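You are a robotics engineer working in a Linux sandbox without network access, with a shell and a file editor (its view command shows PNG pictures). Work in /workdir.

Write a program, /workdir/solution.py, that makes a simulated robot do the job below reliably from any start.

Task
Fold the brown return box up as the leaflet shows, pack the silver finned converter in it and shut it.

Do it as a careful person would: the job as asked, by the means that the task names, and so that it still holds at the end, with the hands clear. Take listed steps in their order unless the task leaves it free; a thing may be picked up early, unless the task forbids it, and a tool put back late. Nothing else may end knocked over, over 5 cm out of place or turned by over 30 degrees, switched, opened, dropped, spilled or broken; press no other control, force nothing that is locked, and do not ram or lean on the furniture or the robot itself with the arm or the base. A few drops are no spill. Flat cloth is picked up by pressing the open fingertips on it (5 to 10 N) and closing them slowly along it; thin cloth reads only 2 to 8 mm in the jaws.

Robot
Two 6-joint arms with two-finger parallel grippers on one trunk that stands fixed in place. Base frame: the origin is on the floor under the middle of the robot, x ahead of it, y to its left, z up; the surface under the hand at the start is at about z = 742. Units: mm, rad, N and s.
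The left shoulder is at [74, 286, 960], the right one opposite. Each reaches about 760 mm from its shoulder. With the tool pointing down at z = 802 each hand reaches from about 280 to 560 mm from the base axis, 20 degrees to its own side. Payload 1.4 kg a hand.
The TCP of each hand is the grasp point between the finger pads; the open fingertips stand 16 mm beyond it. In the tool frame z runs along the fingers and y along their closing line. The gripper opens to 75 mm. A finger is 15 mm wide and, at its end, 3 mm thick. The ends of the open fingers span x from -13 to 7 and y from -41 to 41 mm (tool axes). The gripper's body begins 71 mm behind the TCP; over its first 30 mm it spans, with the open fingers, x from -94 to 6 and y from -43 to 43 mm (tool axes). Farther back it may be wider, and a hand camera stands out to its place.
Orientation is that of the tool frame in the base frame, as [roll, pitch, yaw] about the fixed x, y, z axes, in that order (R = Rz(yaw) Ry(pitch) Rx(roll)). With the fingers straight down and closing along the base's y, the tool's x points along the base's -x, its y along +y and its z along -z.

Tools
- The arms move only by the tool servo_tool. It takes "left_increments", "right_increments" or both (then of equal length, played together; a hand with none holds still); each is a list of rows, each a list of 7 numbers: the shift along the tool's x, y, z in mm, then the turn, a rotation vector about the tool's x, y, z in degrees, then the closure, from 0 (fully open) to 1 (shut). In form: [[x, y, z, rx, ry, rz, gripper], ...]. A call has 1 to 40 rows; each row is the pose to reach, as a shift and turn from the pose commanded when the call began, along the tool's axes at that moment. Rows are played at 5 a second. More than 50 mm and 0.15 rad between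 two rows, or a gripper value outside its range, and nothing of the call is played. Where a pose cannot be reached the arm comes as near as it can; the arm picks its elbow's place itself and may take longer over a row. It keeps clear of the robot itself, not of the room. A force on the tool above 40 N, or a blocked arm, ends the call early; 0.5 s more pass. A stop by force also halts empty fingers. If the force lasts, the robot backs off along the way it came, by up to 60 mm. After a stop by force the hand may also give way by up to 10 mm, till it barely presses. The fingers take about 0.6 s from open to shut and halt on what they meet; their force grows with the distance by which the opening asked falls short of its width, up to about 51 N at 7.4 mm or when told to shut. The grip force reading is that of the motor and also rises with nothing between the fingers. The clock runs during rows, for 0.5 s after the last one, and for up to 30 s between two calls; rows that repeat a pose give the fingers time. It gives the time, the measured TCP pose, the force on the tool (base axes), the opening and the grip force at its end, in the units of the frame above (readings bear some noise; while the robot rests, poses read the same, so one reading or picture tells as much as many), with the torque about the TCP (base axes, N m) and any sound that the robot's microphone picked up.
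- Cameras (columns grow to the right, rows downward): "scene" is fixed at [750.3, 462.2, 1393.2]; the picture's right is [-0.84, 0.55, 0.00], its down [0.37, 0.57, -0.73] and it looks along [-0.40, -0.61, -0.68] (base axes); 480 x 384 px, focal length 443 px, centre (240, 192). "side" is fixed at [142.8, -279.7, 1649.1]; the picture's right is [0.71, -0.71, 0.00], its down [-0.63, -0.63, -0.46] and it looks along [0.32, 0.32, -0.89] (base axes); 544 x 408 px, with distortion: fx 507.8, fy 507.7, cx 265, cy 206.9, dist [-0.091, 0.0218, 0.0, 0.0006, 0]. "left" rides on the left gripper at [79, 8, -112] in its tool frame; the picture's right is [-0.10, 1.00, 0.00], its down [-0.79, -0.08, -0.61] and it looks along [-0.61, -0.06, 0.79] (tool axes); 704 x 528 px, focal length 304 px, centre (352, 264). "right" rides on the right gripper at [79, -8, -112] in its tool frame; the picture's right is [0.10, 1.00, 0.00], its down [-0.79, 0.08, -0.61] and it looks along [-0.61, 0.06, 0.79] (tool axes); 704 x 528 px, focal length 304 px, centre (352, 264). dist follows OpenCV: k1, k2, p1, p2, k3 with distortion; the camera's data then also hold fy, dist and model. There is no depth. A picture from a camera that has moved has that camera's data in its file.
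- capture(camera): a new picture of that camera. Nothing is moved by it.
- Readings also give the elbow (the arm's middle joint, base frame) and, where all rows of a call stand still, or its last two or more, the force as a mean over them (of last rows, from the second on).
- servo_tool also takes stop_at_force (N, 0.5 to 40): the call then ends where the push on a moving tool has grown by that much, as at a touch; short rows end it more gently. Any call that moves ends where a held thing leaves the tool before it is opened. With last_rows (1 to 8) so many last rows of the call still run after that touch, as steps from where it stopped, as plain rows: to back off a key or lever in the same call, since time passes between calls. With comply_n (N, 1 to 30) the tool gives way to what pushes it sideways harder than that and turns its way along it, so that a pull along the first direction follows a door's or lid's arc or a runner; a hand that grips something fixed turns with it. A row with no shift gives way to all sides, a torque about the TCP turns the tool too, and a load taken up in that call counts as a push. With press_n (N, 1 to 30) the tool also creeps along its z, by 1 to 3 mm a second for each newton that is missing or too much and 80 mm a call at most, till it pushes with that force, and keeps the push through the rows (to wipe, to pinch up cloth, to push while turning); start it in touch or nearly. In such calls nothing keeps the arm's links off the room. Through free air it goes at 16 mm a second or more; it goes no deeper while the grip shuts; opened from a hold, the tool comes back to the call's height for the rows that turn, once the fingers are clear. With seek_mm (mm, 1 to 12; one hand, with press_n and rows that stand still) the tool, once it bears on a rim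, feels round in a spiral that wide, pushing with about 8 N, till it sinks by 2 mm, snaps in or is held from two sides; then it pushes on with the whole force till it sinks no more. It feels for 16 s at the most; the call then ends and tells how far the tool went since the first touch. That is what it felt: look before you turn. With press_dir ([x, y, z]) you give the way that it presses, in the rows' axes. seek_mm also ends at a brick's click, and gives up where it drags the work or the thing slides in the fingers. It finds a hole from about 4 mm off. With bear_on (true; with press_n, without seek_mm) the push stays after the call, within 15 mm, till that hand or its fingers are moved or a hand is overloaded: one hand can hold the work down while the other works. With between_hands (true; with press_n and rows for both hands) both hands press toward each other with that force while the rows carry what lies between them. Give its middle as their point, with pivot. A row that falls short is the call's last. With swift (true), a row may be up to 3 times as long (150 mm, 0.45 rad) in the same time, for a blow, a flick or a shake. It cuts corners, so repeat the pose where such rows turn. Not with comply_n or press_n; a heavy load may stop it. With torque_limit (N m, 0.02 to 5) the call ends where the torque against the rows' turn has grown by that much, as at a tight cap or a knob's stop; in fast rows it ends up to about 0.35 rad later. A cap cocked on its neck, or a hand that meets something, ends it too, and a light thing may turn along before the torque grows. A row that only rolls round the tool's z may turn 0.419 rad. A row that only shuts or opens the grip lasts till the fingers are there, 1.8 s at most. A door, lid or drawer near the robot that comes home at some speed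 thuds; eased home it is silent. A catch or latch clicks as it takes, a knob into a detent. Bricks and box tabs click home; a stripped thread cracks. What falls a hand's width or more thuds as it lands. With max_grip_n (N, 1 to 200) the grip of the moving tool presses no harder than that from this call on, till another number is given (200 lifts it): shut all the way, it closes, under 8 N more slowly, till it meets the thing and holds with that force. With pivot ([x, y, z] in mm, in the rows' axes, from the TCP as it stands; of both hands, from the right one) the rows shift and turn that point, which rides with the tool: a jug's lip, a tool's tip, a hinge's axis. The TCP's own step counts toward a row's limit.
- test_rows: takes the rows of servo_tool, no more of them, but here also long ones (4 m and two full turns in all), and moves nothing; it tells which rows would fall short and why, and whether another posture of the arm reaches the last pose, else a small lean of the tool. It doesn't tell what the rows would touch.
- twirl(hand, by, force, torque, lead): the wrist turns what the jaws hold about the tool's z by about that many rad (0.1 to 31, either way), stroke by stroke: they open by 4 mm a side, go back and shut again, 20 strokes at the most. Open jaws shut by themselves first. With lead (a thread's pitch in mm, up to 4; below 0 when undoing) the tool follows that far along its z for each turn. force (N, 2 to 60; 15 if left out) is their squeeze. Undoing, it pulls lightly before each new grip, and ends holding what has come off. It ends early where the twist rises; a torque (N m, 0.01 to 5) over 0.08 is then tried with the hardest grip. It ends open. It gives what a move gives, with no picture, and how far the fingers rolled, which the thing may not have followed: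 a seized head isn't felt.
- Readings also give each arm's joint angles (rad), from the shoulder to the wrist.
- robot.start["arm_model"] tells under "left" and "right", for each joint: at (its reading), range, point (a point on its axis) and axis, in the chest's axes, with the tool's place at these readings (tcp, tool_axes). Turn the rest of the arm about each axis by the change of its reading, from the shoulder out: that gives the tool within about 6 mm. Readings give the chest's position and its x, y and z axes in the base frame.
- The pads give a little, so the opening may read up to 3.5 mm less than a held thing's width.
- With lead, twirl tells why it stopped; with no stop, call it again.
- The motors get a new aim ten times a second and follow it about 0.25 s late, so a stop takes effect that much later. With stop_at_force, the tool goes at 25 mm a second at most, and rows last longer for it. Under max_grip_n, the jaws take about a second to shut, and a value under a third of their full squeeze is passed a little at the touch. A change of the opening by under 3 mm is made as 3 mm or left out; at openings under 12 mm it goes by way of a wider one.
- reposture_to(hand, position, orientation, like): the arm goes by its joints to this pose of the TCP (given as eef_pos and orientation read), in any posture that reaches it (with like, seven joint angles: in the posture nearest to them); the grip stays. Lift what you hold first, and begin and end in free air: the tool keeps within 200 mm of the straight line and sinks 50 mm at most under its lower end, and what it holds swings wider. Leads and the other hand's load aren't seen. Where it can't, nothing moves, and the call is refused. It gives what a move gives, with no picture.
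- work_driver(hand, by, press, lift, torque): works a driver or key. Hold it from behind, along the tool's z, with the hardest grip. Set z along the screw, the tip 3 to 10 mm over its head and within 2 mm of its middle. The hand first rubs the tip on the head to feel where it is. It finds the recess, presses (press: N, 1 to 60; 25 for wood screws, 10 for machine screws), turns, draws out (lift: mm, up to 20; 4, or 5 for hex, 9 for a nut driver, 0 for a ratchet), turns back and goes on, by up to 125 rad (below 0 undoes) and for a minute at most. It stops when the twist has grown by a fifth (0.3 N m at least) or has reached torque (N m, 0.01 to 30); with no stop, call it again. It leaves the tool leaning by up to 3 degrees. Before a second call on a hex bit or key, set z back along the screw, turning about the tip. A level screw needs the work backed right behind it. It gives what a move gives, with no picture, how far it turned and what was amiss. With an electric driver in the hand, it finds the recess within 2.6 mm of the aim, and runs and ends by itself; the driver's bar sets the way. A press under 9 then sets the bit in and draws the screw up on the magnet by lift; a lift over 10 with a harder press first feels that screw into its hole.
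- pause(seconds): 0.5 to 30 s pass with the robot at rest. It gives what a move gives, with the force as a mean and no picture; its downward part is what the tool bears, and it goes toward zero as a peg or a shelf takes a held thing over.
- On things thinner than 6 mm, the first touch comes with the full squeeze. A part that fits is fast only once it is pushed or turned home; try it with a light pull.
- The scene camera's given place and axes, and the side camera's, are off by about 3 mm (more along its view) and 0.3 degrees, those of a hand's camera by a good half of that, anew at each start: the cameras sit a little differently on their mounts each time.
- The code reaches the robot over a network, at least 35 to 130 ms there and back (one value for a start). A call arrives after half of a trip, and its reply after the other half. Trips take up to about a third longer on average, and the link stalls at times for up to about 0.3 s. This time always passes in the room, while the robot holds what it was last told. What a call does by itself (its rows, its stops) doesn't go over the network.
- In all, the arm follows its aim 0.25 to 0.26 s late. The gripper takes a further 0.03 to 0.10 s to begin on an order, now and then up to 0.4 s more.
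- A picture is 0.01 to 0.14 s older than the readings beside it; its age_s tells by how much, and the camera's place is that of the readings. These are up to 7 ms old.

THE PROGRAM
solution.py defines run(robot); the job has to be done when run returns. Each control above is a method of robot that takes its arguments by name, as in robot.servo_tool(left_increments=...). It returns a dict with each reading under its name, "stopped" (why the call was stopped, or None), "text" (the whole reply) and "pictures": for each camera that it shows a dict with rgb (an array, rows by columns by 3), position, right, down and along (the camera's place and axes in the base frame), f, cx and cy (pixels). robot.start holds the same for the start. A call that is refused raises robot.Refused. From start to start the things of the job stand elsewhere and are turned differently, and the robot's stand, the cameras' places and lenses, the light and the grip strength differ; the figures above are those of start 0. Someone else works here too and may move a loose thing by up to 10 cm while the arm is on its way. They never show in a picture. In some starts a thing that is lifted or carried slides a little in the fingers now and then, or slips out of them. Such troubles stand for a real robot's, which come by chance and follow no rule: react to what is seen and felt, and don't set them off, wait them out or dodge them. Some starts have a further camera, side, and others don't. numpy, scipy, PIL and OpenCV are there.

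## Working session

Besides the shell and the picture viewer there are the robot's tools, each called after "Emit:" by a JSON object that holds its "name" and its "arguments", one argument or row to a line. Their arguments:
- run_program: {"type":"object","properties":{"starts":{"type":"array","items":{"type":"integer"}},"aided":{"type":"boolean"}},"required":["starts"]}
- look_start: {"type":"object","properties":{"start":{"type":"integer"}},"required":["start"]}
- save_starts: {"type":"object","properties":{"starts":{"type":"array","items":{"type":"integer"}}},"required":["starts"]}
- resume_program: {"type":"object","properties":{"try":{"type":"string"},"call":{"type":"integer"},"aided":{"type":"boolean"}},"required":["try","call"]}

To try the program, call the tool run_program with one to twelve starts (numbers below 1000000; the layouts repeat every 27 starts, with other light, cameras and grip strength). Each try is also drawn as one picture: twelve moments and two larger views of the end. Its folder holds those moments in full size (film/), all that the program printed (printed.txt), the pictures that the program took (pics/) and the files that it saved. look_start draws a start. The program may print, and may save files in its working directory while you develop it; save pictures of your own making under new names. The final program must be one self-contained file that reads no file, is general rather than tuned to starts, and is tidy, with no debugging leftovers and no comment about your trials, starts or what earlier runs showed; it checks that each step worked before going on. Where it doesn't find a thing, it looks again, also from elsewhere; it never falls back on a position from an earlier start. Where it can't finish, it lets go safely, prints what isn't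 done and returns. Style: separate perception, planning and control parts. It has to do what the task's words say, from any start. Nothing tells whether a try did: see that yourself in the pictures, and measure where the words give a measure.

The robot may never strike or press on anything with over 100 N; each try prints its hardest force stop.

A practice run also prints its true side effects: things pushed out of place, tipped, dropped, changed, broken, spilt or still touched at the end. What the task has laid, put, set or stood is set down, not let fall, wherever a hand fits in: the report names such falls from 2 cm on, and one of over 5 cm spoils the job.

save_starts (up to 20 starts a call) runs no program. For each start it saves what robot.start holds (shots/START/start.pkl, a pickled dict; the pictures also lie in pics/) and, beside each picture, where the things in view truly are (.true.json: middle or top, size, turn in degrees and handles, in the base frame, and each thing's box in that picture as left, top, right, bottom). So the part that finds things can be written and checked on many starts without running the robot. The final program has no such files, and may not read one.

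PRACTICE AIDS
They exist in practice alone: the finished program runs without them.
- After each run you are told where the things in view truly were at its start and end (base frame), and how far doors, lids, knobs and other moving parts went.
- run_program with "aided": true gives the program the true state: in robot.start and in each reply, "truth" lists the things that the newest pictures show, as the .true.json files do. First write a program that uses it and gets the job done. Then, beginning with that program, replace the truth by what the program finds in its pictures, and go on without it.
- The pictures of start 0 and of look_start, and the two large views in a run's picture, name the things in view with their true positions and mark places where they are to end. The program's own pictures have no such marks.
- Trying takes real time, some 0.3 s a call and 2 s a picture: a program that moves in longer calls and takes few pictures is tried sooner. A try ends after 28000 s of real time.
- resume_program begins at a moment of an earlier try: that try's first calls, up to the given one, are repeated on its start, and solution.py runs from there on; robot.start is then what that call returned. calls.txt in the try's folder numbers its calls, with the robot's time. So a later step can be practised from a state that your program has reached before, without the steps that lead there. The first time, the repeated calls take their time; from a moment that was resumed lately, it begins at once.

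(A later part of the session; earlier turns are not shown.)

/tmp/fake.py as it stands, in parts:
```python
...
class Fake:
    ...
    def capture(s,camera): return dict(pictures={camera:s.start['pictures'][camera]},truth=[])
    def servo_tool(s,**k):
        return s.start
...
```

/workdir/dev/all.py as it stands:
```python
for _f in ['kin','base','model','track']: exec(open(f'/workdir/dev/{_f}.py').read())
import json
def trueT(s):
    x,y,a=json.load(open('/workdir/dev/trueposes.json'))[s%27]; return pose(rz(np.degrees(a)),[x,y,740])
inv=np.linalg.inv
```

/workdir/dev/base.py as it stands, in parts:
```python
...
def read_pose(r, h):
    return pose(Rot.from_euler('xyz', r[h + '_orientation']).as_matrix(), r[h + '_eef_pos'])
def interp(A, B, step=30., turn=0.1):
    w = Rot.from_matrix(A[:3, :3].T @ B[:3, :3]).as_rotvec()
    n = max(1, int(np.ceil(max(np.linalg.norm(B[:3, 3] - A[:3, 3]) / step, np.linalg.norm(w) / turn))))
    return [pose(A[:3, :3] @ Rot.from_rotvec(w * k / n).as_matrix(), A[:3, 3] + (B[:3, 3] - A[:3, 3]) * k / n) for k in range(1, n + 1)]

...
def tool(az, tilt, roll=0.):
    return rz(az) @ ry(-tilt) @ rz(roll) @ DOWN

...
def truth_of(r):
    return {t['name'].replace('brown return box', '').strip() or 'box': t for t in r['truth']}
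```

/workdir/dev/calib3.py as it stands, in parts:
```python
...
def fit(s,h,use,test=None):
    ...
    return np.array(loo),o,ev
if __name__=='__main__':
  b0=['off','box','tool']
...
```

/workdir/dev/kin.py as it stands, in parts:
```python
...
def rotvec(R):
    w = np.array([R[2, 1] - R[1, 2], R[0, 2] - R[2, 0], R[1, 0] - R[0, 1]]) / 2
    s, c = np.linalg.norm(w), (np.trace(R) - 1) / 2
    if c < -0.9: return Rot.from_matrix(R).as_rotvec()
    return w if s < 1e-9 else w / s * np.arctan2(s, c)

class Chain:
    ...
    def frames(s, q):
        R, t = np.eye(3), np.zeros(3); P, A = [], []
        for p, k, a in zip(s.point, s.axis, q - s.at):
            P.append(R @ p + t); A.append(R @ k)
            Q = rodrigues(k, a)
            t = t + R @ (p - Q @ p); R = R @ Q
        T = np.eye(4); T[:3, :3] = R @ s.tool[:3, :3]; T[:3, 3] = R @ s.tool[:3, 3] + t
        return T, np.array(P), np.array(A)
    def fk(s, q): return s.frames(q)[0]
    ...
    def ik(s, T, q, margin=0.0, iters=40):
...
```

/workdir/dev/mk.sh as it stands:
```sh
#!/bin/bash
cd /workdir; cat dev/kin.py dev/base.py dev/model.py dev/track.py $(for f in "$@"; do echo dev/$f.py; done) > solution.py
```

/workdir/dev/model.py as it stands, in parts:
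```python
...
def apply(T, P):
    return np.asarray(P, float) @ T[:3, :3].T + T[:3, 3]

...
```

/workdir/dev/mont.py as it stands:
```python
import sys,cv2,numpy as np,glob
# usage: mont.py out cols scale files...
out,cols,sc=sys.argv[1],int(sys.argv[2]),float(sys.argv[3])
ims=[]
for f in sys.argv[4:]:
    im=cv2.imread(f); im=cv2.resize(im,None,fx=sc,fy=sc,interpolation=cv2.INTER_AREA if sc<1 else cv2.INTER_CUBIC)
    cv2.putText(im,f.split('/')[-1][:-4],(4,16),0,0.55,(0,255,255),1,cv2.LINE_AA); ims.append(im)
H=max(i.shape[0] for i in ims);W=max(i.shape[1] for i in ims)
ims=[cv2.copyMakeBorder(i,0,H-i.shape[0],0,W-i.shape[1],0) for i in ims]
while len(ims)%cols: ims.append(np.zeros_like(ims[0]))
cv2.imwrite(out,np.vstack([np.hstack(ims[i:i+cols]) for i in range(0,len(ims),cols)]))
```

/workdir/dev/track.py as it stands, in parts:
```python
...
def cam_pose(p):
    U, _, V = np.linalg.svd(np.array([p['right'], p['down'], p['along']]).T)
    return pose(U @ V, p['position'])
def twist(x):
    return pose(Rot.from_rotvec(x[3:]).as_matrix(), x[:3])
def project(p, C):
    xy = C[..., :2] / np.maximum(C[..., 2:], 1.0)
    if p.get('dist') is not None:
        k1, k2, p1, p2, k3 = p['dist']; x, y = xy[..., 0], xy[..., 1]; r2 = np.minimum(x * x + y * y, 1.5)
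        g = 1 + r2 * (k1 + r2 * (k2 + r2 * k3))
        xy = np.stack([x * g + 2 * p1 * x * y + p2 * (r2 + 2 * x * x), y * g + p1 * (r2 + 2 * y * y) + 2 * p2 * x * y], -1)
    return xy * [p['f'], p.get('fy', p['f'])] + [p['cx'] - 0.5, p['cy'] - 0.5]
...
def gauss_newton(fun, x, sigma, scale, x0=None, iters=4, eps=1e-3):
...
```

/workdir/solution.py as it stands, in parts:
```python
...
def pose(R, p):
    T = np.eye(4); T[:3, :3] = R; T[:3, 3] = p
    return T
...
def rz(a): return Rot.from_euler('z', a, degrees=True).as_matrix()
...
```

```bash
cd /workdir; cat > /tmp/t.py <<'EOF'
s=open('dev/calib3.py').read(); exec(s[:s.index("if __name__")])
b0=['off','box','tool']
for use in [b0+x for x in [['err','base'],['err','base','sin'],['err','base','gain'],['err','base','grav'],['err','base','length'],['err','base','shift'],['err','base','tilt'],['err','sin'],['err','sin','shift','tilt'],['err','base','sin','shift','tilt','grav'],['err','dirn','base','sin','shift','tilt','grav','gain','sgn']]]:
    es=[fit(s,h,use) for s in (0,1,15) for h in ('left','right')]
    print(use[3:],np.sqrt((np.vstack([e[0] for e in es])**2).mean(0)),np.median(abs(np.vstack([e[0] for e in es])),0),round(sum(e[2] for e in es)))
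for e in es:
    print({k:v.round(2).tolist() for k,v in e[1].items() if k in('err','dirn','grav','base')})
print(es[0][0])
EOF
python3 /tmp/t.py
```

```text
['err', 'base'] [1.15 1.21 1.1  0.21 0.2  0.11] [0.68 0.56 0.36 0.13 0.11 0.07] 6227
['err', 'base', 'sin'] [1.05 1.17 1.15 0.22 0.2  0.12] [0.53 0.53 0.3  0.08 0.08 0.07] 5112
['err', 'base', 'gain'] [1.03 1.14 1.08 0.21 0.18 0.11] [0.49 0.52 0.34 0.09 0.07 0.08] 5343
['err', 'base', 'grav'] [1.06 1.14 1.09 0.21 0.18 0.11] [0.52 0.56 0.34 0.1  0.08 0.07] 5443
['err', 'base', 'length'] [1.07 1.15 1.1  0.21 0.19 0.11] [0.5  0.56 0.34 0.11 0.1  0.07] 5632
['err', 'base', 'shift'] [1.07 1.16 1.1  0.21 0.18 0.11] [0.48 0.57 0.34 0.11 0.09 0.06] 5412
['err', 'base', 'tilt'] [1.14 1.2  1.11 0.21 0.2  0.12] [0.66 0.59 0.39 0.12 0.1  0.09] 5971
['err', 'sin'] [1.12 1.26 1.33 0.28 0.22 0.19] [0.71 0.66 0.57 0.15 0.11 0.12] 7464
['err', 'sin', 'shift', 'tilt'] [1.05 1.22 1.36 0.25 0.2  0.14] [0.56 0.64 0.5  0.13 0.08 0.09] 5768
['err', 'base', 'sin', 'shift', 'tilt', 'grav'] [1.05 1.2  1.11 0.21 0.19 0.12] [0.42 0.54 0.36 0.1  0.08 0.08] 4518
['err', 'dirn', 'base', 'sin', 'shift', 'tilt', 'grav', 'gain', 'sgn'] [1.06 1.17 1.19 0.22 0.21 0.13] [0.45 0.57 0.35 0.09 0.07 0.07] 4165
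{'err': [-0.69, -0.1, -0.3, -0.13, -0.4, -0.14], 'dirn': [-0.03, 0.02, 0.05, 0.0, 0.05, -0.03], 'base': [7.3, -6.15, 0.29, 0.24, -0.87, -1.35], 'grav': [0.0, 0.03, 0.17, 0.12, -0.07, 0.01]}
{'err': [-0.37, -0.06, 0.1, 0.04, -0.2, -0.08], 'dirn': [-0.02, 0.01, -0.04, 0.0, 0.01, -0.02], 'base': [2.22, 1.98, 1.85, -0.17, -1.1, 0.01], 'grav': [0.0, -0.05, -0.03, 0.08, -0.08, -0.0]}
{'err': [-0.29, 0.06, 0.0, 0.03, -0.09, 0.01], 'dirn': [-0.05, -0.01, 0.02, -0.01, -0.05, -0.04], 'base': [-3.29, 2.8, 0.83, -0.13, -0.69, 0.64], 'grav': [0.0, 0.02, 0.01, 0.08, -0.01, -0.0]}
{'err': [-0.19, -0.04, -0.01, 0.02, 0.01, -0.07], 'dirn': [-0.05, -0.01, -0.01, -0.0, -0.01, -0.07], 'base': [1.01, 0.7, 0.35, -0.28, -0.6, 0.65], 'grav': [0.0, 0.06, 0.07, 0.11, -0.25, 0.0]}
{'err': [-0.38, -0.04, -0.04, -0.06, -0.11, -0.1], 'dirn': [-0.05, -0.01, -0.01, -0.01, 0.02, -0.04], 'base': [6.24, -5.19, 0.38, 0.03, -0.99, -1.13], 'grav': [0.0, -0.02, 0.01, 0.06, 0.03, 0.0]}
{'err': [-0.04, -0.34, -0.55, -0.16, -0.11, -0.19], 'dirn': [-0.07, 0.04, 0.1, -0.08, 0.02, -0.01], 'base': [-0.38, -0.55, -1.35, -1.02, -1.4, 0.87], 'grav': [0.0, 0.01, -0.04, -0.06, 0.53, -0.02]}
[[ 1.79  1.28  0.14 -0.09 -0.07  0.19]
 [ 0.16  0.29 -1.06  0.07  0.26 -0.17]
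 [ 0.54  1.39  0.28 -0.12 -0.02  0.37]
 [ 2.15 -2.52 -0.79 -0.49 -0.52 -0.03]
 [-1.13 -2.42  0.    0.04 -0.1  -0.21]
 [-0.97 -0.1  -0.68  0.23  0.15 -0.02]
 [-0.01 -0.64  0.99 -0.01  0.01 -0.14]
 [-0.47 -0.18 -0.08  0.05 -0.03 -0.02]
 [ 0.69 -0.25  0.57 -0.03 -0.05  0.02]
 [-0.43 -0.45 -0.12 -0.02 -0.14 -0.  ]
 [-0.91  0.15 -0.5  -0.02  0.    0.04]
 [ 1.89  1.32 -0.35  0.13 -0.07  0.18]
 [-0.48 -0.61  0.32 -0.03 -0.03 -0.05]
 [ 0.5   0.17  0.01 -0.2  -0.23  0.02]
 [ 0.11 -0.55  0.6   0.06  0.01 -0.08]
 [-0.77 -0.36  0.2  -0.09  0.16 -0.07]
 [ 0.96 -0.4   0.4  -0.18 -0.07  0.16]
 [-0.59 -1.04 -0.4   0.11 -0.17 -0.04]
 [ 0.51 -0.95 -0.23 -0.39  0.22  0.04]
 [-5.22  3.47 -4.63  0.72  0.7   0.02]
 [ 0.2   1.27 -0.5   0.02  0.    0.01]
 [ 0.34 -0.61 -0.06  0.15 -0.06  0.05]
 [ 0.27  0.18  0.73  0.16 -0.16 -0.1 ]
 [-0.69  0.68 -0.86 -0.05  0.13 -0.04]
 [-0.35 -0.49  0.23  0.26  0.06  0.03]
 [-0.02  0.76 -0.28  0.12 -0.03  0.03]]
```

```bash
cd /workdir
cat > dev/arm.py <<'EOF'
TABLE = 740.0
TIP = pose(np.eye(3), [0, 0, 16.0])
inv = np.linalg.inv
def mount(h):
    s = 1 if h == 'left' else -1
    U, _, V = np.linalg.svd(np.array([[-0.0978 * s, -0.7869, -0.6093], [0.9952, -0.0773 * s, -0.0596 * s], [0, -0.6123, 0.7906]]))
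    return pose(U @ V, [79.05, 7.6 * s, -112.15])
def shift(p): return pose(np.eye(3), p)
def pose_gap(A, B):
    """small motion that takes B to A, in base axes"""
    return np.r_[A[:3, 3] - B[:3, 3], rotvec(A[:3, :3] @ B[:3, :3].T)]
DEG = np.pi / 180
class ArmModel:
    SIGMA = np.r_[[3 * DEG] * 6, [2] * 3, [0.7 * DEG] * 3, [1.5] * 3, [0.3 * DEG] * 3, [0.4 * DEG] * 6, [1.0] * 2]
    MID = np.array([.7, .7, 1.4, .8, 1.5, 0])
    def __init__(s, start, h):
        s.h = h; s.chain = Chain(start, h); s.x = np.zeros(len(s.SIGMA)); s.mount = mount(h)
        s.tip_in_camera = inv(s.mount) @ TIP
    def camera(s, q, x=None):
        x = s.x if x is None else x
        T, P, _ = s.chain.frames(q + x[:6] + x[18:24] * (q - s.MID))
        T[:3, 3] += x[24] * (P[2] - P[1]) / 264 + x[25] * (P[3] - P[2]) / 252
        B = shift([400, 0, TABLE])
        return B @ twist(x[6:12]) @ inv(B) @ T @ s.mount @ twist(x[12:18])
    def tip(s, q): return s.camera(q) @ s.tip_in_camera
    def solve(s, T, q, margin=0.01):
        """joint readings at which the fingertips truly are at T"""
        q = np.array(q, float); W = np.array([1, 1, 1, 200, 200, 200.]); c = s.chain
        for _ in range(40):
            M = s.tip(q); e = pose_gap(T, M) * W
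            if np.linalg.norm(e) < 0.03: break
            _, P, A = c.frames(q + s.x[:6])
            J = np.vstack([np.cross(A, M[:3, 3] - P).T, A.T]) * W[:, None]
            d = np.linalg.solve(J.T @ J + 25 * np.eye(6), J.T @ e)
            q = np.clip(q + d / max(1, np.abs(d).max() / 0.4), c.lo + margin, c.hi - margin)
        return q, np.linalg.norm(e)
    def joints_of_picture(s, p, q):
        return s.chain.ik(cam_pose(p) @ inv(s.mount), q, -0.1)[0]

def box_pose(b): return pose(rz(np.degrees(b[2])), [b[0], b[1], TABLE])

def calibrate(models, views, box, box_sigma=(30, 30, 0.2)):
    """views: (hand, q, T box->camera, H)"""
    n = len(ArmModel.SIGMA); at = {'left': 0, 'right': n}
    sigma = np.r_[ArmModel.SIGMA, ArmModel.SIGMA, box_sigma]
    x0 = np.r_[np.zeros(2 * n), box]; x = np.r_[models['left'].x, models['right'].x, box]
    floor = np.diag(np.r_[[0.35] * 3, [0.06 * DEG] * 3] ** 2)
    whiten = [np.linalg.cholesky(inv(2 * inv(H) + floor)).T for _, _, _, H in views]
    def gap(x, v):
        h, q, T, _ = v
        E = inv(models[h].camera(q, x[at[h]:at[h] + n])) @ box_pose(x[-3:]) @ inv(T)
        return np.r_[E[:3, 3], rotvec(E[:3, :3])]
    for it in range(5):
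        A = np.eye(len(x)); g = (x - x0) / sigma; chi = []
        for v, W in zip(views, whiten):
            r = W @ gap(x, v); cols = np.r_[at[v[0]]:at[v[0]] + n, 2 * n:2 * n + 3]
            J = np.array([(W @ gap(x + 1e-3 * sigma[i] * np.eye(len(x))[i], v) - r) / 1e-3 for i in cols]).T
            w = 1 / (1 + r @ r / 25) if it > 1 else 1.0
            A[np.ix_(cols, cols)] += w * J.T @ J; g[cols] += w * J.T @ r; chi.append(np.linalg.norm(r))
        x = x - sigma * np.linalg.solve(A, g)
    for h in at: models[h].x = x[at[h]:at[h] + n]
    return x[-3:], np.array(chi)
EOF
sed -i "s/'track'\]/'track','arm']/" dev/all.py
cat > /tmp/t.py <<'EOF'
exec(open('dev/all.py').read())
V=pickle.load(open('dev/views.pkl','rb'))
for s in (0,1,15):
    D=pickle.load(open(f'runs/005_start{s}/log.pkl','rb')); st=D['start']
    M={h:ArmModel(st,h) for h in ('left','right')}
    views=[(v['h'],M[v['h']].joints_of_picture(v['p'],v['q']),v['T'],v['f']['H']) for v in V if v['s']==s]
    b0=json.load(open('dev/trueposes.json'))[s]
    t=time.time(); b,chi=calibrate(M,views,np.array(b0)); print(time.time()-t,b-b0,np.median(chi))
    for h in M: print(h,np.degrees(M[h].x[:6]),M[h].x[6:9],np.degrees(M[h].x[9:12]),M[h].x[12:15],np.degrees(M[h].x[15:24]),M[h].x[24:])
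    b,chi=calibrate(M,views,np.array(b0),(.1,.1,.001))
    pickle.dump({h:M[h].x for h in M},open(f'dev/cal{s}.pkl','wb'))
    # fingertips
    for h in M:
        im=st['pictures'][h]['rgb']; p=st['pictures'][h]
        print(project(p,apply(inv(mount(h)),[[6,-39,16],[6,39,16]])).ravel())
o=[]
for s in (0,1,15,3):
    st=pickle.load(open(f'shots/{s}/start.pkl','rb')); row=[]
    for h in ('left','right'):
        p=st['pictures'][h]
        for y in (-1,1):
            c=project(p,apply(inv(mount(h)),[6,y*39,16])); x0,y0=np.round(c).astype(int)-[14,10]
            im=cv2.resize(p['rgb'][y0:y0+28,x0:x0+28,::-1],None,fx=8,fy=8,interpolation=cv2.INTER_CUBIC)
            for P in ([6,y*37.5,16],[6,y*40.5,16],[-6,y*37.5,16],[6,y*37.5,0]):
                q=(project(p,apply(inv(mount(h)),P))-[x0,y0]+.5)*8; cv2.circle(im,tuple(q.round().astype(int)),2,(0,0,255),-1)
            row.append(im)
    o.append(np.hstack(row))
cv2.imwrite('v/a.png',np.vstack(o))
EOF
python3 /tmp/t.py
```

```text
2.380382776260376 [-9.37  7.01  0.03] 2.6858293974045875
left [-1.59  0.67  0.48  3.   -0.48  2.1 ] [0.18 0.09 0.43] [ 0.04 -1.27 -0.1 ] [-0.36  0.36  0.02] [-0.11 -0.    0.01 -0.35  0.05 -0.31 -0.44 -0.37 -0.08] [ 0.05 -0.69]
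right [ 1.46  0.1   1.13 -1.58  0.44 -0.14] [-0.14 -0.12  1.45] [-0.13 -1.    0.1 ] [-0.56  1.82  1.55] [ 0.03 -0.03  0.03 -0.43 -0.23 -0.52 -0.58 -0.38 -0.05] [ 0.86 -1.72]
[271.26 227.98 432.48 214.1 ]
[270.52 214.1  431.74 227.98]
2.4316208362579346 [ 4.79 -3.46 -0.02] 2.4449187959619234
left [-0.21  0.46  0.01 -2.44 -1.9   0.4 ] [-0.11  0.55  1.39] [-0.21 -0.8  -0.32] [-1.6   0.21  0.94] [-0.01 -0.08  0.11 -0.55 -0.17 -0.32 -0.35 -0.6  -0.  ] [ 0.53 -1.47]
right [-2.   -0.01  0.61 -0.66 -3.43  1.12] [ 0.08 -0.53  0.16] [-0.21 -0.67  0.33] [-0.37  0.1   2.36] [-0.22  0.08  0.11 -0.58 -0.05 -0.26 -0.28 -0.43 -0.05] [-0.51 -1.18]
[271.26 227.98 432.48 214.1 ]
[270.52 214.1  431.74 227.98]
2.3914451599121094 [-8.63  9.38  0.03] 2.536320402377481
left [-2.47  0.83  0.16  2.23 -1.78  0.34] [0.23 0.2  1.05] [ 0.   -1.08 -0.17] [ 1.23  0.01 -0.01] [-0.14  0.2   0.02 -0.54 -0.17 -0.29 -0.38 -0.67 -0.01] [ 0.34 -1.16]
right [ 1.62  0.51 -0.05 -1.54  0.09  1.42] [-0.19 -0.24  1.73] [-0.19 -0.7   0.16] [-0.27  1.72  2.22] [ 0.11 -0.08 -0.03 -0.61 -0.11 -0.24 -0.27 -0.47 -0.05] [-0.68 -1.25]
[271.26 227.98 432.48 214.1 ]
[270.52 214.1  431.74 227.98]
```

View /workdir/v/a.png

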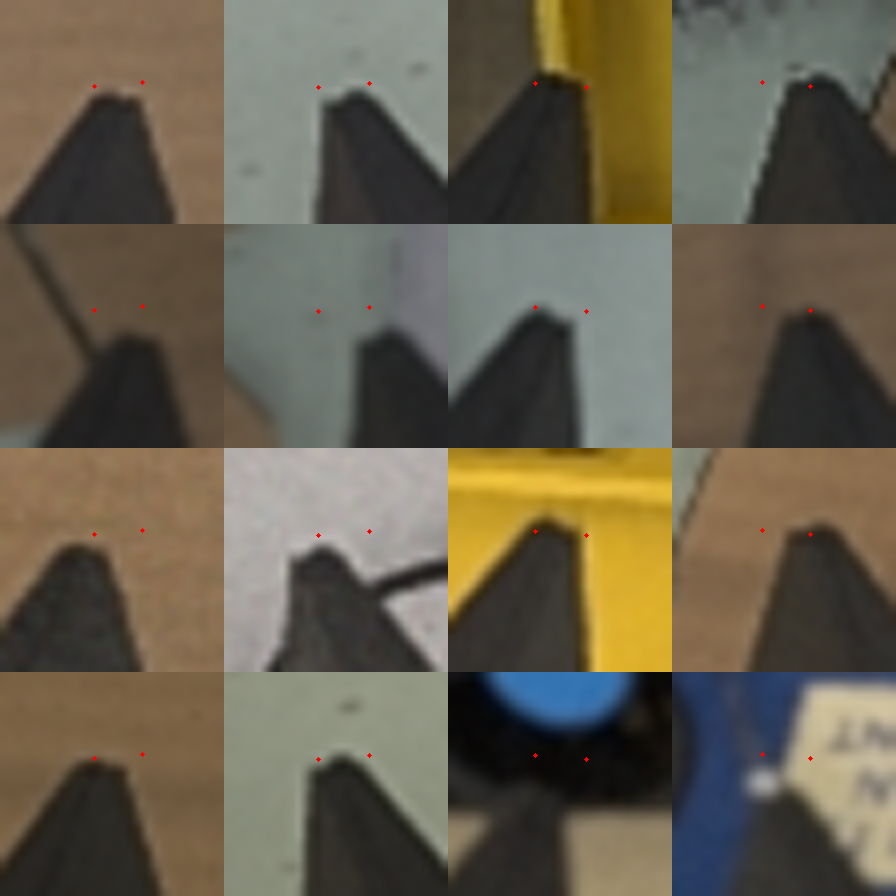

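```bash
cd /workdir; cat >> dev/arm.py <<'EOF'

def fingertip_pixel(p, guess):
    """Where the end of an open finger shows against a plain light background, or None."""
    x0, y0 = np.round(guess).astype(int) - [20, 12]
    patch = p['rgb'][y0:y0 + 26, x0:x0 + 40].astype('f4').mean(-1)
    patch = cv2.resize(patch, None, fx=4, fy=4, interpolation=cv2.INTER_CUBIC)
    dark, light = np.percentile(patch[72:], 8), np.median(patch[:40])
    if light < 1.6 * dark or patch[:16].min() < 0.7 * light: return None
    n, label, stats, _ = cv2.connectedComponentsWithStats((patch < (dark + light) / 2).astype(np.uint8))
    if n < 2: return None
    blob = label == 1 + stats[1:, 4].argmax(); width = blob.sum(1)
    top = np.argmax(width >= 10)
    if not 8 < top < 76 or not 22 < width[top + 16] < 52: return None
    col = np.nonzero(blob[top + 4:top + 20])[1].mean()
    return np.array([x0 + (col + 0.5) / 4 - 0.5, y0 + top / 4 - 0.5])
EOF
cat > /tmp/t.py <<'EOF'
exec(open('dev/all.py').read())
for h in ('left','right'):
    A=[]
    for s in range(40):
        st=pickle.load(open(f'shots/{s}/start.pkl','rb')); p=st['pictures'][h]; row=[]
        for y in (-1,1):
            c=project(p,apply(inv(mount(h)),[6,y*39,16])); q=fingertip_pixel(p,c); row+=list(q-c) if q is not None else [np.nan]*2
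        A.append(row)
    A=np.array(A); print(h,np.nanmean(A,0),np.nanstd(A,0),np.isfinite(A).sum(0), np.nanstd(A[:,2]-A[:,0]), np.nanstd(A[:,3]-A[:,1]))
for s in (0,1,15):
    D=pickle.load(open(f'runs/005_start{s}/log.pkl','rb'))
EOF
python3 /tmp/t.py
```

```text
left [-1.33  0.76  1.99  0.24] [2.86 2.44 2.51 2.72] [34 34 27 27] 2.9154273324874267 0.4330127018922193
right [-0.14  0.97  0.98  0.93] [2.12 1.79 2.04 1.74] [17 17 21 21] 3.0808675134136645 0.3808697000222802
```

```bash
cd /workdir; cat >> dev/arm.py <<'EOF'

def tips_from_pictures(model, pictures, opening=74.8):
    """The fingertips' pose in the camera frame, from where the open fingers show."""
    ends = np.array([[6, -1, 16], [6, 1, 16]]) * [1, opening / 2 + 1.6, 1]
    C = apply(inv(model.mount), ends); bias = np.array([[-0.8, 0.7], [1.3, 0.7]]); p = pictures[0]
    seen = [[q for q in (fingertip_pixel(k, project(p, c)) for k in pictures) if q is not None] for c in C]
    if not all(seen): return None
    pix = np.array([np.median(q, 0) for q in seen]) - bias
    t, r, _ = gauss_newton(lambda t: (project(p, C + t) - pix).ravel(), np.zeros(3), np.array([2., 2., 4.]), 0.5)
    return shift(t) @ inv(model.mount) @ TIP
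EOF
cat > dev/rig.py <<'EOF'
HANDS = ('left', 'right')
class Rig:
    def __init__(s, robot):
        s.robot = robot; s.last = robot.start
        s.model = {h: ArmModel(robot.start, h) for h in HANDS} if 'arm_model' in robot.start else None
        s.log = []
        if s.model:
            s.qc = {h: s.joints(h) for h in HANDS}
            s.cmd = {h: read_pose(robot.start, h) for h in HANDS}
            s.grip = {h: 0.0 for h in HANDS}
    def joints(s, h):
        return s.model[h].chain.ik(read_pose(s.last, h), np.array(s.last[h + '_joint angles'])[Chain.JOINTS], -0.1)[0]
    def tip(s, h): return s.model[h].tip(s.joints(h))
    def aim(s, h): return s.model[h].tip(s.qc[h])
    def force(s, h): return np.array(s.last[h + '_force'])
    def play(s, paths, grips=None, **kw):
        n = max(len(p) for p in paths.values()); Q, G = {}, {}
        for h, path in paths.items():
            q = s.qc[h]; Q[h] = []
            for k, T in enumerate(path):
                q, e = s.model[h].solve(T, q)
                if e > 0.5: raise RuntimeError('unreachable %s row %d of %d err %.1f q %s p %s' % (h, k, n, e, q, T[:3, 3]))
                Q[h].append(q)
            Q[h] += [q] * (n - len(path))
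            g = (grips or {}).get(h, s.grip[h])
            G[h] = [g] * n if np.isscalar(g) else list(g) + [g[-1]] * (n - len(g))
        for i in range(0, n, 40):
            args = {}
            for h in paths:
                rows = []
                for q, g in zip(Q[h][i:i + 40], G[h][i:i + 40]):
                    T = s.model[h].chain.fk(q); D = inv(s.cmd[h]) @ T
                    rows.append([*map(float, D[:3, 3]), *map(float, np.degrees(rotvec(D[:3, :3]))), float(g)])
                args[h + '_increments'] = rows; s.cmd[h], s.qc[h], s.grip[h] = T, q, g
            s.last = s.robot.servo_tool(**args, **kw); s.note()
            if s.last['stopped']:
                print('STOPPED', s.last['stopped'])
                for h in paths: s.cmd[h] = read_pose(s.last, h); s.qc[h] = s.joints(h)
                break
        return s.last
    def note(s):
        s.log.append(dict(kind='move', cmd=dict(s.cmd), r={k: v for k, v in s.last.items() if k != 'pictures'}))
        for l in s.last['text'].split('\n'):
            if not l.startswith(('time_s', 'left_', 'right_', 'chest', 'left joints', 'right joints')): print('  NOTE', l)
    def go(s, step=30., turn=0.12, grips=None, hold=0, **targets):
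        paths = {}
        for h, Ts in targets.items():
            A = s.aim(h); paths[h] = []
            for T in (Ts if isinstance(Ts, list) else [Ts]):
                paths[h] += interp(A, T, step, turn); A = T
            paths[h] += [A] * hold
        return s.play(paths, grips)
    def pause(s, t): s.last = s.robot.pause(seconds=t); s.note()
    def snap(s, cam):
        r = s.robot.capture(camera=cam); s.seen = r
        s.log.append(dict(kind='pic', cam=cam, cmd=dict(s.cmd), r=r, last={k: v for k, v in s.last.items() if k != 'pictures'}))
        return r['pictures'][cam]
    def save(s): pickle.dump(dict(start=s.robot.start, log=s.log, model={h: (m.x, m.tip_in_camera) for h, m in s.model.items()}), open('log.pkl', 'wb'))
    def show(s, h, tag, B):
        P, A = (inv(B) @ s.tip(h))[:3, 3], (inv(B) @ s.aim(h))[:3, 3]
        t = truth_of(s.last) if 'truth' in s.last else {}
        ang = ' '.join('%s=%.0f' % (''.join(w[0] for w in k.split()), v['now']) for k, v in t.items() if abs(v.get('now', 0)) > 0.6)
        bx = t.get('box', {})
        print('%s %s t%.1f tip %s lag %s F %s | %s | %s %s %s' % (tag, h[0], s.last['time_s'], P.round(1), (P - A).round(1), (B[:3, :3].T @ s.force(h)).round(1), ang, bx.get('centre'), bx.get('yaw'), bx.get('tilt')))
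EOF
cat > dev/mk.sh <<'EOF'
#!/bin/bash
cd /workdir; cat dev/kin.py dev/base.py dev/model.py dev/track.py dev/arm.py dev/rig.py $(for f in "$@"; do echo dev/$f.py; done) > solution.py
EOF
sed -i 's/\[2\] \* 3, \[0.7 \* DEG\] \* 3, \[1.5\] \* 3/[8, 8, 4], [0.7 * DEG] * 3, [1.5, 1.5, 3]/' dev/arm.py
cat > /tmp/t.py <<'EOF'
exec(open('dev/all.py').read())
V=pickle.load(open('dev/views.pkl','rb')); o='CAL = {}\n'
for s in (0,1,15):
    D=pickle.load(open(f'runs/005_start{s}/log.pkl','rb')); st=D['start']
    M={h:ArmModel(st,h) for h in ('left','right')}
    views=[(v['h'],M[v['h']].joints_of_picture(v['p'],v['q']),v['T'],v['f']['H']) for v in V if v['s']==s]
    b0=json.load(open('dev/trueposes.json'))[s]
    b,chi=calibrate(M,views,np.array(b0),(.1,.1,.001)); print(np.median(chi))
    for h in M:
        T=tips_from_pictures(M[h],[st['pictures'][h]]); 
        if T is not None: print(s,h,(T-M[h].tip_in_camera)[:3,3],M[h].x[12:15],M[h].x[6:9],np.degrees(M[h].x[:6])); M[h].tip_in_camera=T
    o+=f'CAL[{s}] = dict(box={list(map(float,b))},'+','.join(f'{h}=({M[h].x.tolist()},{M[h].tip_in_camera.tolist()})' for h in M)+')\n'
open('dev/cal.py','w').write(o)
EOF
python3 /tmp/t.py
cat > dev/e3.py <<'EOF'
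def run(robot):
    import os; print(os.getcwd(), os.path.exists('/workdir/dev/cal.py'))
    g = Rig(robot); c = CAL[1]; B = box_pose(c['box'])
    for h in HANDS: g.model[h].x, g.model[h].tip_in_camera = map(np.array, c[h])
    at = lambda u, v, z, az, tilt, roll: B @ pose(tool(az, tilt, roll), [u, v, z])
    R = lambda z: at(0, -10, z, 50, 30, -30)
    L = lambda v, z, tilt=15: at(0, v, z, -90, tilt, 90)
    g.go(left=L(150, 90), right=R(90), grips=dict(left=1, right=1))
    g.go(left=L(130, 15), right=R(12), hold=3); g.snap('left'); g.snap('scene'); g.show('right', '', B); g.show('left', '', B)
    for z in (6, 4, 2, 0, -2, -4, -6):
        g.go(right=R(z), left=L(130, z), hold=2); g.show('right', 'z%d' % z, B); g.show('left', 'z%d' % z, B)
    for k in range(2):
        g.pause(2); g.show('right', 'wait', B); g.show('left', 'wait', B)
    g.go(left=L(130, 0), right=R(-3), hold=3); g.show('left', 'up', B)
    for v in (126, 123, 121, 119, 117):
        g.go(left=L(v, -0.5), hold=2); g.show('left', 'v%d' % v, B)
    g.snap('left')
    for a in (4, 8, 15, 22, 30, 40, 50, 60):
        r = np.radians(a); g.go(left=L(81.5 + 38 * np.cos(r) - 2.5, 38 * np.sin(r)), step=2, hold=1); g.show('left', 'a%d' % a, B)
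    g.snap('left')
    g.go(left=L(135, 25), step=5, hold=3); g.show('left', 'off', B); g.snap('left')
    g.save()
EOF
dev/mk.sh cal e3
```

```text
2.6866819690594994
2.4259142037909385
1 right [ 0.01  0.35 -3.31] [-0.37 -0.01  2.53] [ 2.78 -3.67  0.49] [-0.87 -0.01  0.62 -0.67 -3.43  1.12]
2.528957706386362
```

Emit:
{"name": "run_program", "arguments": {
  "starts": [1],
  "aided": true
}}

```text
start 1: the program ran to its end; ended at 38 s after 31 calls; force stops 0; side effects: pk box is still touched; picture: runs/006_start1/film.png
truly, at the start (base frame, mm): brown return box middle [386.0, 92.0, 741.0], turned -77.0 degrees; silver finned converter middle [328.0, -132.0, 752.0], turned 17.0 degrees; brown return box inside top [387.0, 93.0, 743.0], turned -77.0 degrees; brown return box left side middle [364.0, 191.0, 741.0], turned to 0.0 degrees (shut 90.0, open 0.0); brown return box left front ear middle [296.0, 175.0, 741.0], turned to -0.0 degrees (shut 90.0, open 0.0); brown return box right front ear middle [340.0, -21.0, 741.0], turned to -0.0 degrees (shut 90.0, open 0.0); brown return box left back ear middle [430.0, 205.0, 741.0], turned to 0.0 degrees (shut 90.0, open 0.0); brown return box front wall middle [319.0, 77.0, 741.0], turned to -0.0 degrees (shut 90.0, open 0.0); brown return box wall top middle [297.0, 73.0, 741.0], turned to -0.0 degrees (shut 90.0, open 0.0); brown return box back wall middle [452.0, 107.0, 741.0], turned to 0.0 degrees (shut 90.0, open 0.0); brown return box inner wall middle [276.0, 68.0, 741.0], turned to 0.0 degrees (shut 90.0, open 0.0); brown return box right side middle [408.0, -6.0, 741.0], turned to 0.0 degrees (shut 90.0, open 0.0); brown return box left lid wing middle [497.0, 209.0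, 741.0], turned to 0.0 degrees (shut 90.0, open 0.0); brown return box lid middle [514.0, 121.0, 741.0], turned to 0.0 degrees (shut 90.0, open 0.0); burnt fan middle [279.0, -280.0, 754.0], turned -96.0 degrees; tray middle [410.0, -260.0, 754.0], turned -90.0 degrees
truly, at the end (base frame, mm): brown return box middle [387.0, 94.0, 741.0], turned -77.0 degrees; silver finned converter middle [328.0, -132.0, 752.0], turned 17.0 degrees; brown return box inside top [389.0, 95.0, 743.0], turned -77.0 degrees; brown return box left side middle [365.0, 193.0, 741.0], turned to 0.0 degrees (shut 90.0, open 0.0); brown return box front wall middle [320.0, 79.0, 741.0], turned to -0.0 degrees (shut 90.0, open 0.0); brown return box back wall middle [454.0, 109.0, 741.0], turned to 0.0 degrees (shut 90.0, open 0.0); brown return box left front ear middle [298.0, 177.0, 742.0], turned to -0.0 degrees (shut 90.0, open 0.0); brown return box right side middle [409.0, -4.0, 741.0], turned to 0.0 degrees (shut 90.0, open 0.0); brown return box left back ear middle [431.0, 207.0, 741.0], turned to 0.0 degrees (shut 90.0, open 0.0); brown return box wall top middle [299.0, 75.0, 742.0], turned to -0.0 degrees (shut 90.0, open 0.0); brown return box right front ear middle [341.0, -19.0, 742.0], turned to -0.0 degrees (shut 90.0, open 0.0); brown return box right back ear middle [475.0, 11.0, 741.0], turned to 0.0 degrees (shut 90.0, open 0.0); brown return box inner wall middle [277.0, 70.0, 742.0], turned to -0.0 degrees (shut 90.0, open 0.0); brown return box lid middle [515.0, 123.0, 741.0], turned to -0.0 degrees (shut 90.0, open 0.0); brown return box left lid wing middle [498.0, 211.0, 742.0], turned to 0.0 degrees (shut 90.0, open 0.0); black test lead middle [395.0, 373.0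, 744.0]
truly, parts that move: brown return box left side turns from 90 (shut) to 0 (open) degrees: 0 at the start, 0 to 0 on the way, 0 at the end; brown return box left front ear turns from 90 (shut) to 0 (open) degrees: -0 at the start, -0 to -0 on the way, -0 at the end; brown return box right front ear turns from 90 (shut) to 0 (open) degrees: -0 at the start, -0 to -0 on the way, -0 at the end; brown return box left back ear turns from 90 (shut) to 0 (open) degrees: 0 at the start, 0 to 0 on the way, 0 at the end; brown return box front wall turns from 90 (shut) to 0 (open) degrees: -0 at the start, -0 to -0 on the way, -0 at the end; brown return box wall top turns from 90 (shut) to 0 (open) degrees: -0 at the start, -0 to -0 on the way, -0 at the end; brown return box back wall turns from 90 (shut) to 0 (open) degrees: 0 at the start, 0 to 0 on the way, 0 at the end; brown return box inner wall turns from 90 (shut) to 0 (open) degrees: 0 at the start, 0 to 0 on the way, -0 at the end
z-4 r t11.0 tip [ 3.8 -8.9  6.7] lag [ 3.7  1.1 10.7] F [-1.7 -1.9  3.1] |  | [387.0, 93.0, 741.0] -77.0 0
z-4 l t11.0 tip [  2.3 131.1  -2. ] lag [2.3 1.1 2. ] F [-0.   0.8  3.3] |  | [387.0, 93.0, 741.0] -77.0 0
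z-6 r t12.2 tip [ 4.2 -8.6  6.4] lag [ 4.1  1.5 12.4] F [-1.9 -2.1  3.2] |  | [387.0, 94.0, 741.0] -77.0 0
z-6 l t12.2 tip [  2.2 130.9  -2.1] lag [2.2 0.9 3.9] F [-0.2  0.1  2.8] |  | [387.0, 94.0, 741.0] -77.0 0
wait r t14.7 tip [ 4.3 -8.5  6.4] lag [ 4.3  1.5 12.4] F [-3.2 -1.   3.9] |  | [387.0, 94.0, 741.0] -77.0 0
wait l t14.7 tip [  2.2 130.9  -2.1] lag [2.2 0.9 3.9] F [-1.2  1.2  3.5] |  | [387.0, 94.0, 741.0] -77.0 0
wait r t17.3 tip [ 4.3 -8.5  6.4] lag [ 4.3  1.5 12.4] F [-2.5 -0.9  4.2] |  | [387.0, 94.0, 741.0] -77.0 0
wait l t17.3 tip [  2.2 130.9  -2.1] lag [2.2 0.9 3.9] F [-0.7  0.5  3. ] |  | [387.0, 94.0, 741.0] -77.0 0
up l t18.6 tip [  1.  131.4  -1.8] lag [ 1.   1.4 -1.8] F [ 1.7  0.6 -0.7] |  | [387.0, 94.0, 741.0] -77.0 0
v126 l t19.8 tip [ -0.4 128.7  -1.4] lag [-0.4  2.7 -0.9] F [-0.5  0.1 -0.5] |  | [387.0, 94.0, 741.0] -77.0 0
v123 l t20.9 tip [ -0.1 124.6  -0.7] lag [-0.1  1.6 -0.2] F [-0.7  0.4 -0.5] |  | [387.0, 94.0, 741.0] -77.0 0
v121 l t22.1 tip [ -0.6 123.2  -0.5] lag [-0.6  2.2 -0. ] F [-0.5  0.7 -0.3] |  | [387.0, 94.0, 741.0] -77.0 0
v119 l t23.2 tip [  0.6 119.9   0.5] lag [0.6 0.9 1. ] F [-0.1  0.6  0.8] |  | [387.0, 94.0, 741.0] -77.0 0
v117 l t24.4 tip [  0.8 118.2   0.7] lag [0.8 1.2 1.2] F [-1.1  1.3  0. ] |  | [387.0, 94.0, 741.0] -77.0 0
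a4 l t25.6 tip [ -0.6 118.6   0.9] lag [-0.6  1.7 -1.7] F [-0.5 -0.4 -1.3] |  | [387.0, 94.0, 741.0] -77.0 0
a8 l t26.8 tip [ -1. 118.   2.] lag [-1.   1.3 -3.3] F [-0.7 -0.2 -0.8] |  | [387.0, 94.0, 741.0] -77.0 0
a15 l t28.1 tip [ -1.6 117.    7.7] lag [-1.6  1.3 -2.1] F [-0.4  0.7 -2. ] |  | [387.0, 94.0, 741.0] -77.0 0
a22 l t29.5 tip [ -2.  115.6  11.6] lag [-2.   1.4 -2.7] F [ 0.4  0.1 -1.2] |  | [387.0, 94.0, 741.0] -77.0 0
a30 l t30.9 tip [ -1.1 112.9  16.6] lag [-1.1  1.  -2.4] F [-0.3 -0.  -1.6] |  | [387.0, 94.0, 741.0] -77.0 0
a40 l t32.4 tip [ -1.6 109.7  21.8] lag [-1.6  1.6 -2.6] F [ 0.   0.6 -2.5] |  | [387.0, 94.0, 741.0] -77.0 0
a50 l t34.0 tip [ -2.6 105.3  26.6] lag [-2.6  1.9 -2.5] F [-0.5  0.  -1.4] |  | [387.0, 94.0, 741.0] -77.0 0
a60 l t35.5 tip [-0.7 98.7 30.7] lag [-0.7  0.6 -2.2] F [ 3.5 -1.2 -2. ] |  | [387.0, 94.0, 741.0] -77.0 0
off l t38.3 tip [ -1.3 133.2  23.1] lag [-1.3 -1.8 -1.9] F [ 0.4 -0.7 -1.2] |  | [387.0, 94.0, 741.0] -77.0 0
```

```bash
cd /workdir; head -14 runs/006_start1/printed.txt; cd runs/006_start1/pics; python3 /workdir/dev/mont.py /workdir/v/a.png 2 1 $(ls 0*.png | grep -v ^000 | head -4)
```

```text
/workdir/runs/006_start1 True
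 r t4.0 tip [  2.5 -11.   15.5] lag [ 2.5 -1.   3.5] F [-2.2 -1.7  1.3] |  | [386.0, 92.0, 741.0] -77.0 0
 l t4.0 tip [  1.7 131.   17.7] lag [1.7 1.  2.7] F [-0.1  1.   1.1] |  | [386.0, 92.0, 741.0] -77.0 0
z6 r t5.2 tip [  1.6 -11.8   8.7] lag [ 1.6 -1.8  2.7] F [-0.8 -0.2  1.2] |  | [386.0, 92.0, 741.0] -77.0 0
z6 l t5.2 tip [  2.8 130.6   7.8] lag [2.8 0.6 1.8] F [0.2 0.1 0.7] |  | [386.0, 92.0, 741.0] -77.0 0
z4 r t6.4 tip [  2.3 -10.5   8.8] lag [ 2.3 -0.5  4.8] F [1.  0.1 1.4] |  | [386.0, 92.0, 741.0] -77.0 0
z4 l t6.4 tip [  2.7 131.1   6.3] lag [2.7 1.1 2.3] F [-0.2  0.6  1.6] |  | [386.0, 92.0, 741.0] -77.0 0
z2 r t7.6 tip [  2.3 -10.2   7. ] lag [ 2.3 -0.2  5. ] F [0.2 0.2 0.8] |  | [386.0, 92.0, 741.0] -77.0 0
z2 l t7.6 tip [  2.3 130.7   4.4] lag [2.3 0.7 2.4] F [-0.9 -0.2  0.1] |  | [386.0, 92.0, 741.0] -77.0 0
z0 r t8.7 tip [  3.3 -10.4   6.6] lag [ 3.3 -0.4  6.6] F [-0.7  0.4  1.9] |  | [386.0, 93.0, 741.0] -77.0 0
z0 l t8.7 tip [  1.7 130.6   1.6] lag [1.7 0.6 1.6] F [-3.3  1.   2.1] |  | [386.0, 93.0, 741.0] -77.0 0
z-2 r t9.9 tip [  3.2 -10.1   6.4] lag [ 3.1 -0.1  8.4] F [-1.  -1.8  3.1] |  | [386.0, 93.0, 741.0] -77.0 0
z-2 l t9.9 tip [  1.2 131.4  -1.2] lag [1.2 1.4 0.8] F [-0.9 -0.6  0.3] |  | [386.0, 93.0, 741.0] -77.0 0
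z-4 r t11.0 tip [ 3.8 -8.9  6.7] lag [ 3.7  1.1 10.7] F [-1.7 -1.9  3.1] |  | [387.0, 93.0, 741.0] -77.0 0
```

View /workdir/v/a.png

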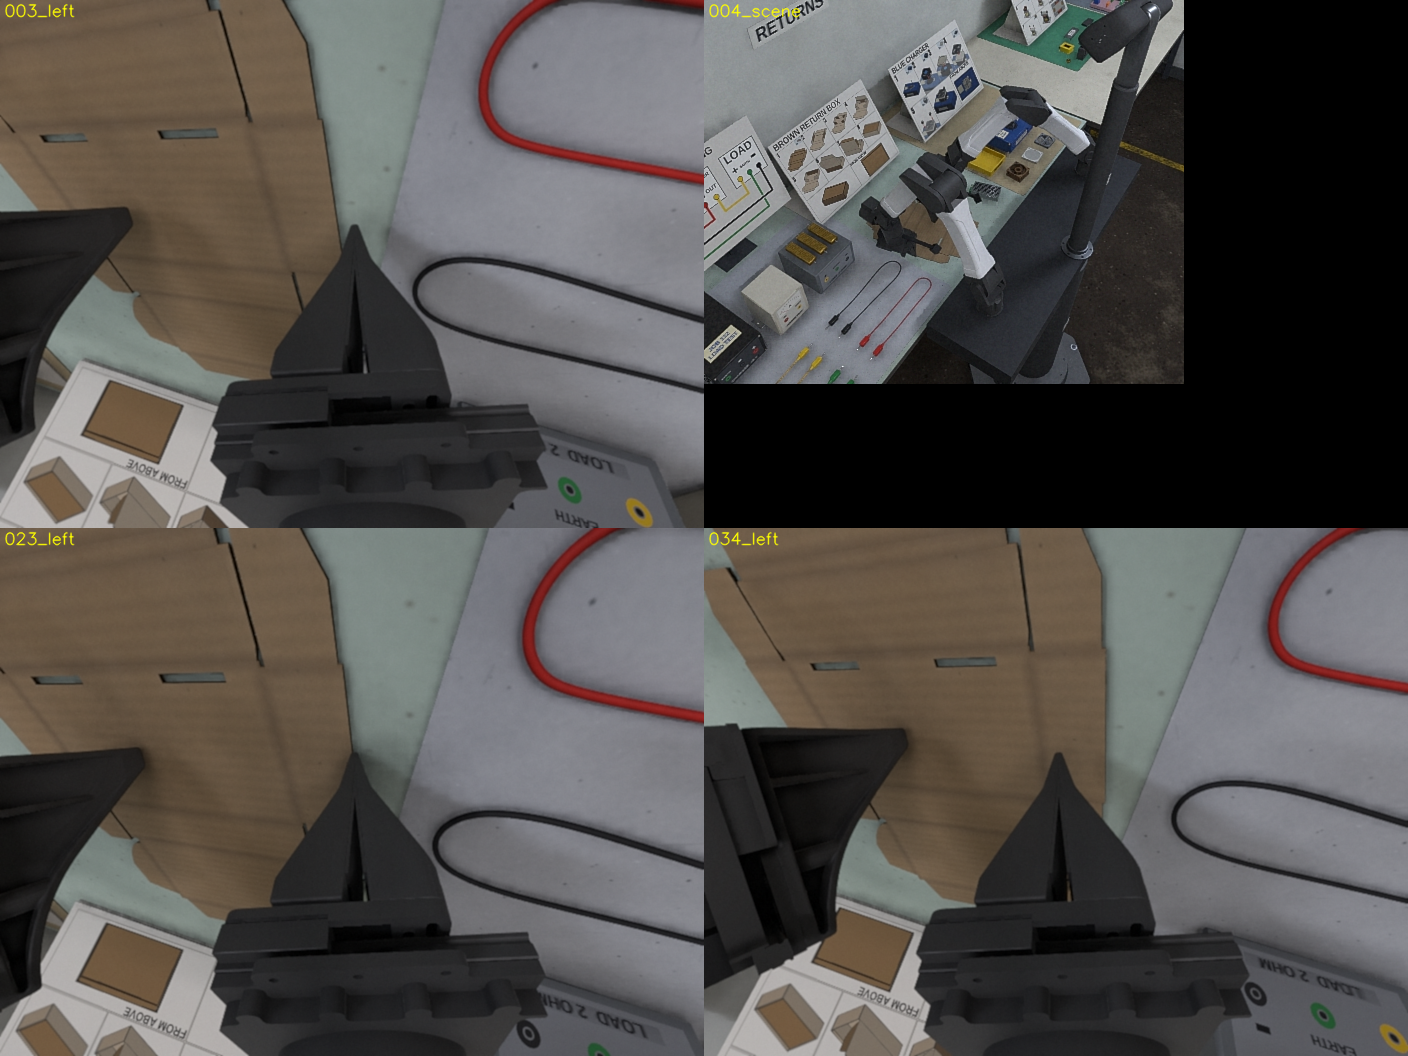

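```bash
cd /workdir; cat > dev/e3.py <<'EOF'
def run(robot):
    g = Rig(robot); c = CAL[1]; B = box_pose(c['box'])
    for h in HANDS: g.model[h].x, g.model[h].tip_in_camera = map(np.array, c[h])
    at = lambda u, v, z, az, tilt, roll: B @ pose(tool(az, tilt, roll), [u, v, z])
    R = lambda z: at(0, -10, z, 50, 30, -30)
    L = lambda v, z, tilt=15: at(0, v, z, -90, tilt, 90)
    g.go(left=at(10, 30, 50, -30, 0, 30), right=at(0, -200, 150, 50, 10, -30), hold=3)
    T = tips_from_pictures(g.model['left'], [g.snap('left')]); print(T[:3, 3] - g.model['left'].tip_in_camera[:3, 3], T.tolist()); g.model['left'].tip_in_camera = T
    g.go(left=L(150, 90), grips=dict(left=1, right=1)); g.go(right=R(90))
    g.go(left=L(130, 15), right=R(12), hold=3)
    g.go(right=R(-20), left=L(130, -5), step=5, hold=2); g.show('right', '', B); g.show('left', '', B)
    for v in (124, 120, 116, 112):
        g.go(left=L(v, -3), hold=1); g.show('left', 'v%d' % v, B)
    g.snap('left')
    for a in (0, 4, 8, 15, 22, 30, 40, 50, 60):
        r = np.radians(a); g.go(left=L(81.5 + 38 * np.cos(r) - 7.5, 38 * np.sin(r)), step=2, hold=1); g.show('left', 'a%d' % a, B)
    g.snap('left')
    g.go(left=L(135, 25), step=5, hold=3); g.show('left', 'off', B); g.snap('left')
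    g.save()
EOF
dev/mk.sh cal e3
```

```text
(no output)
```

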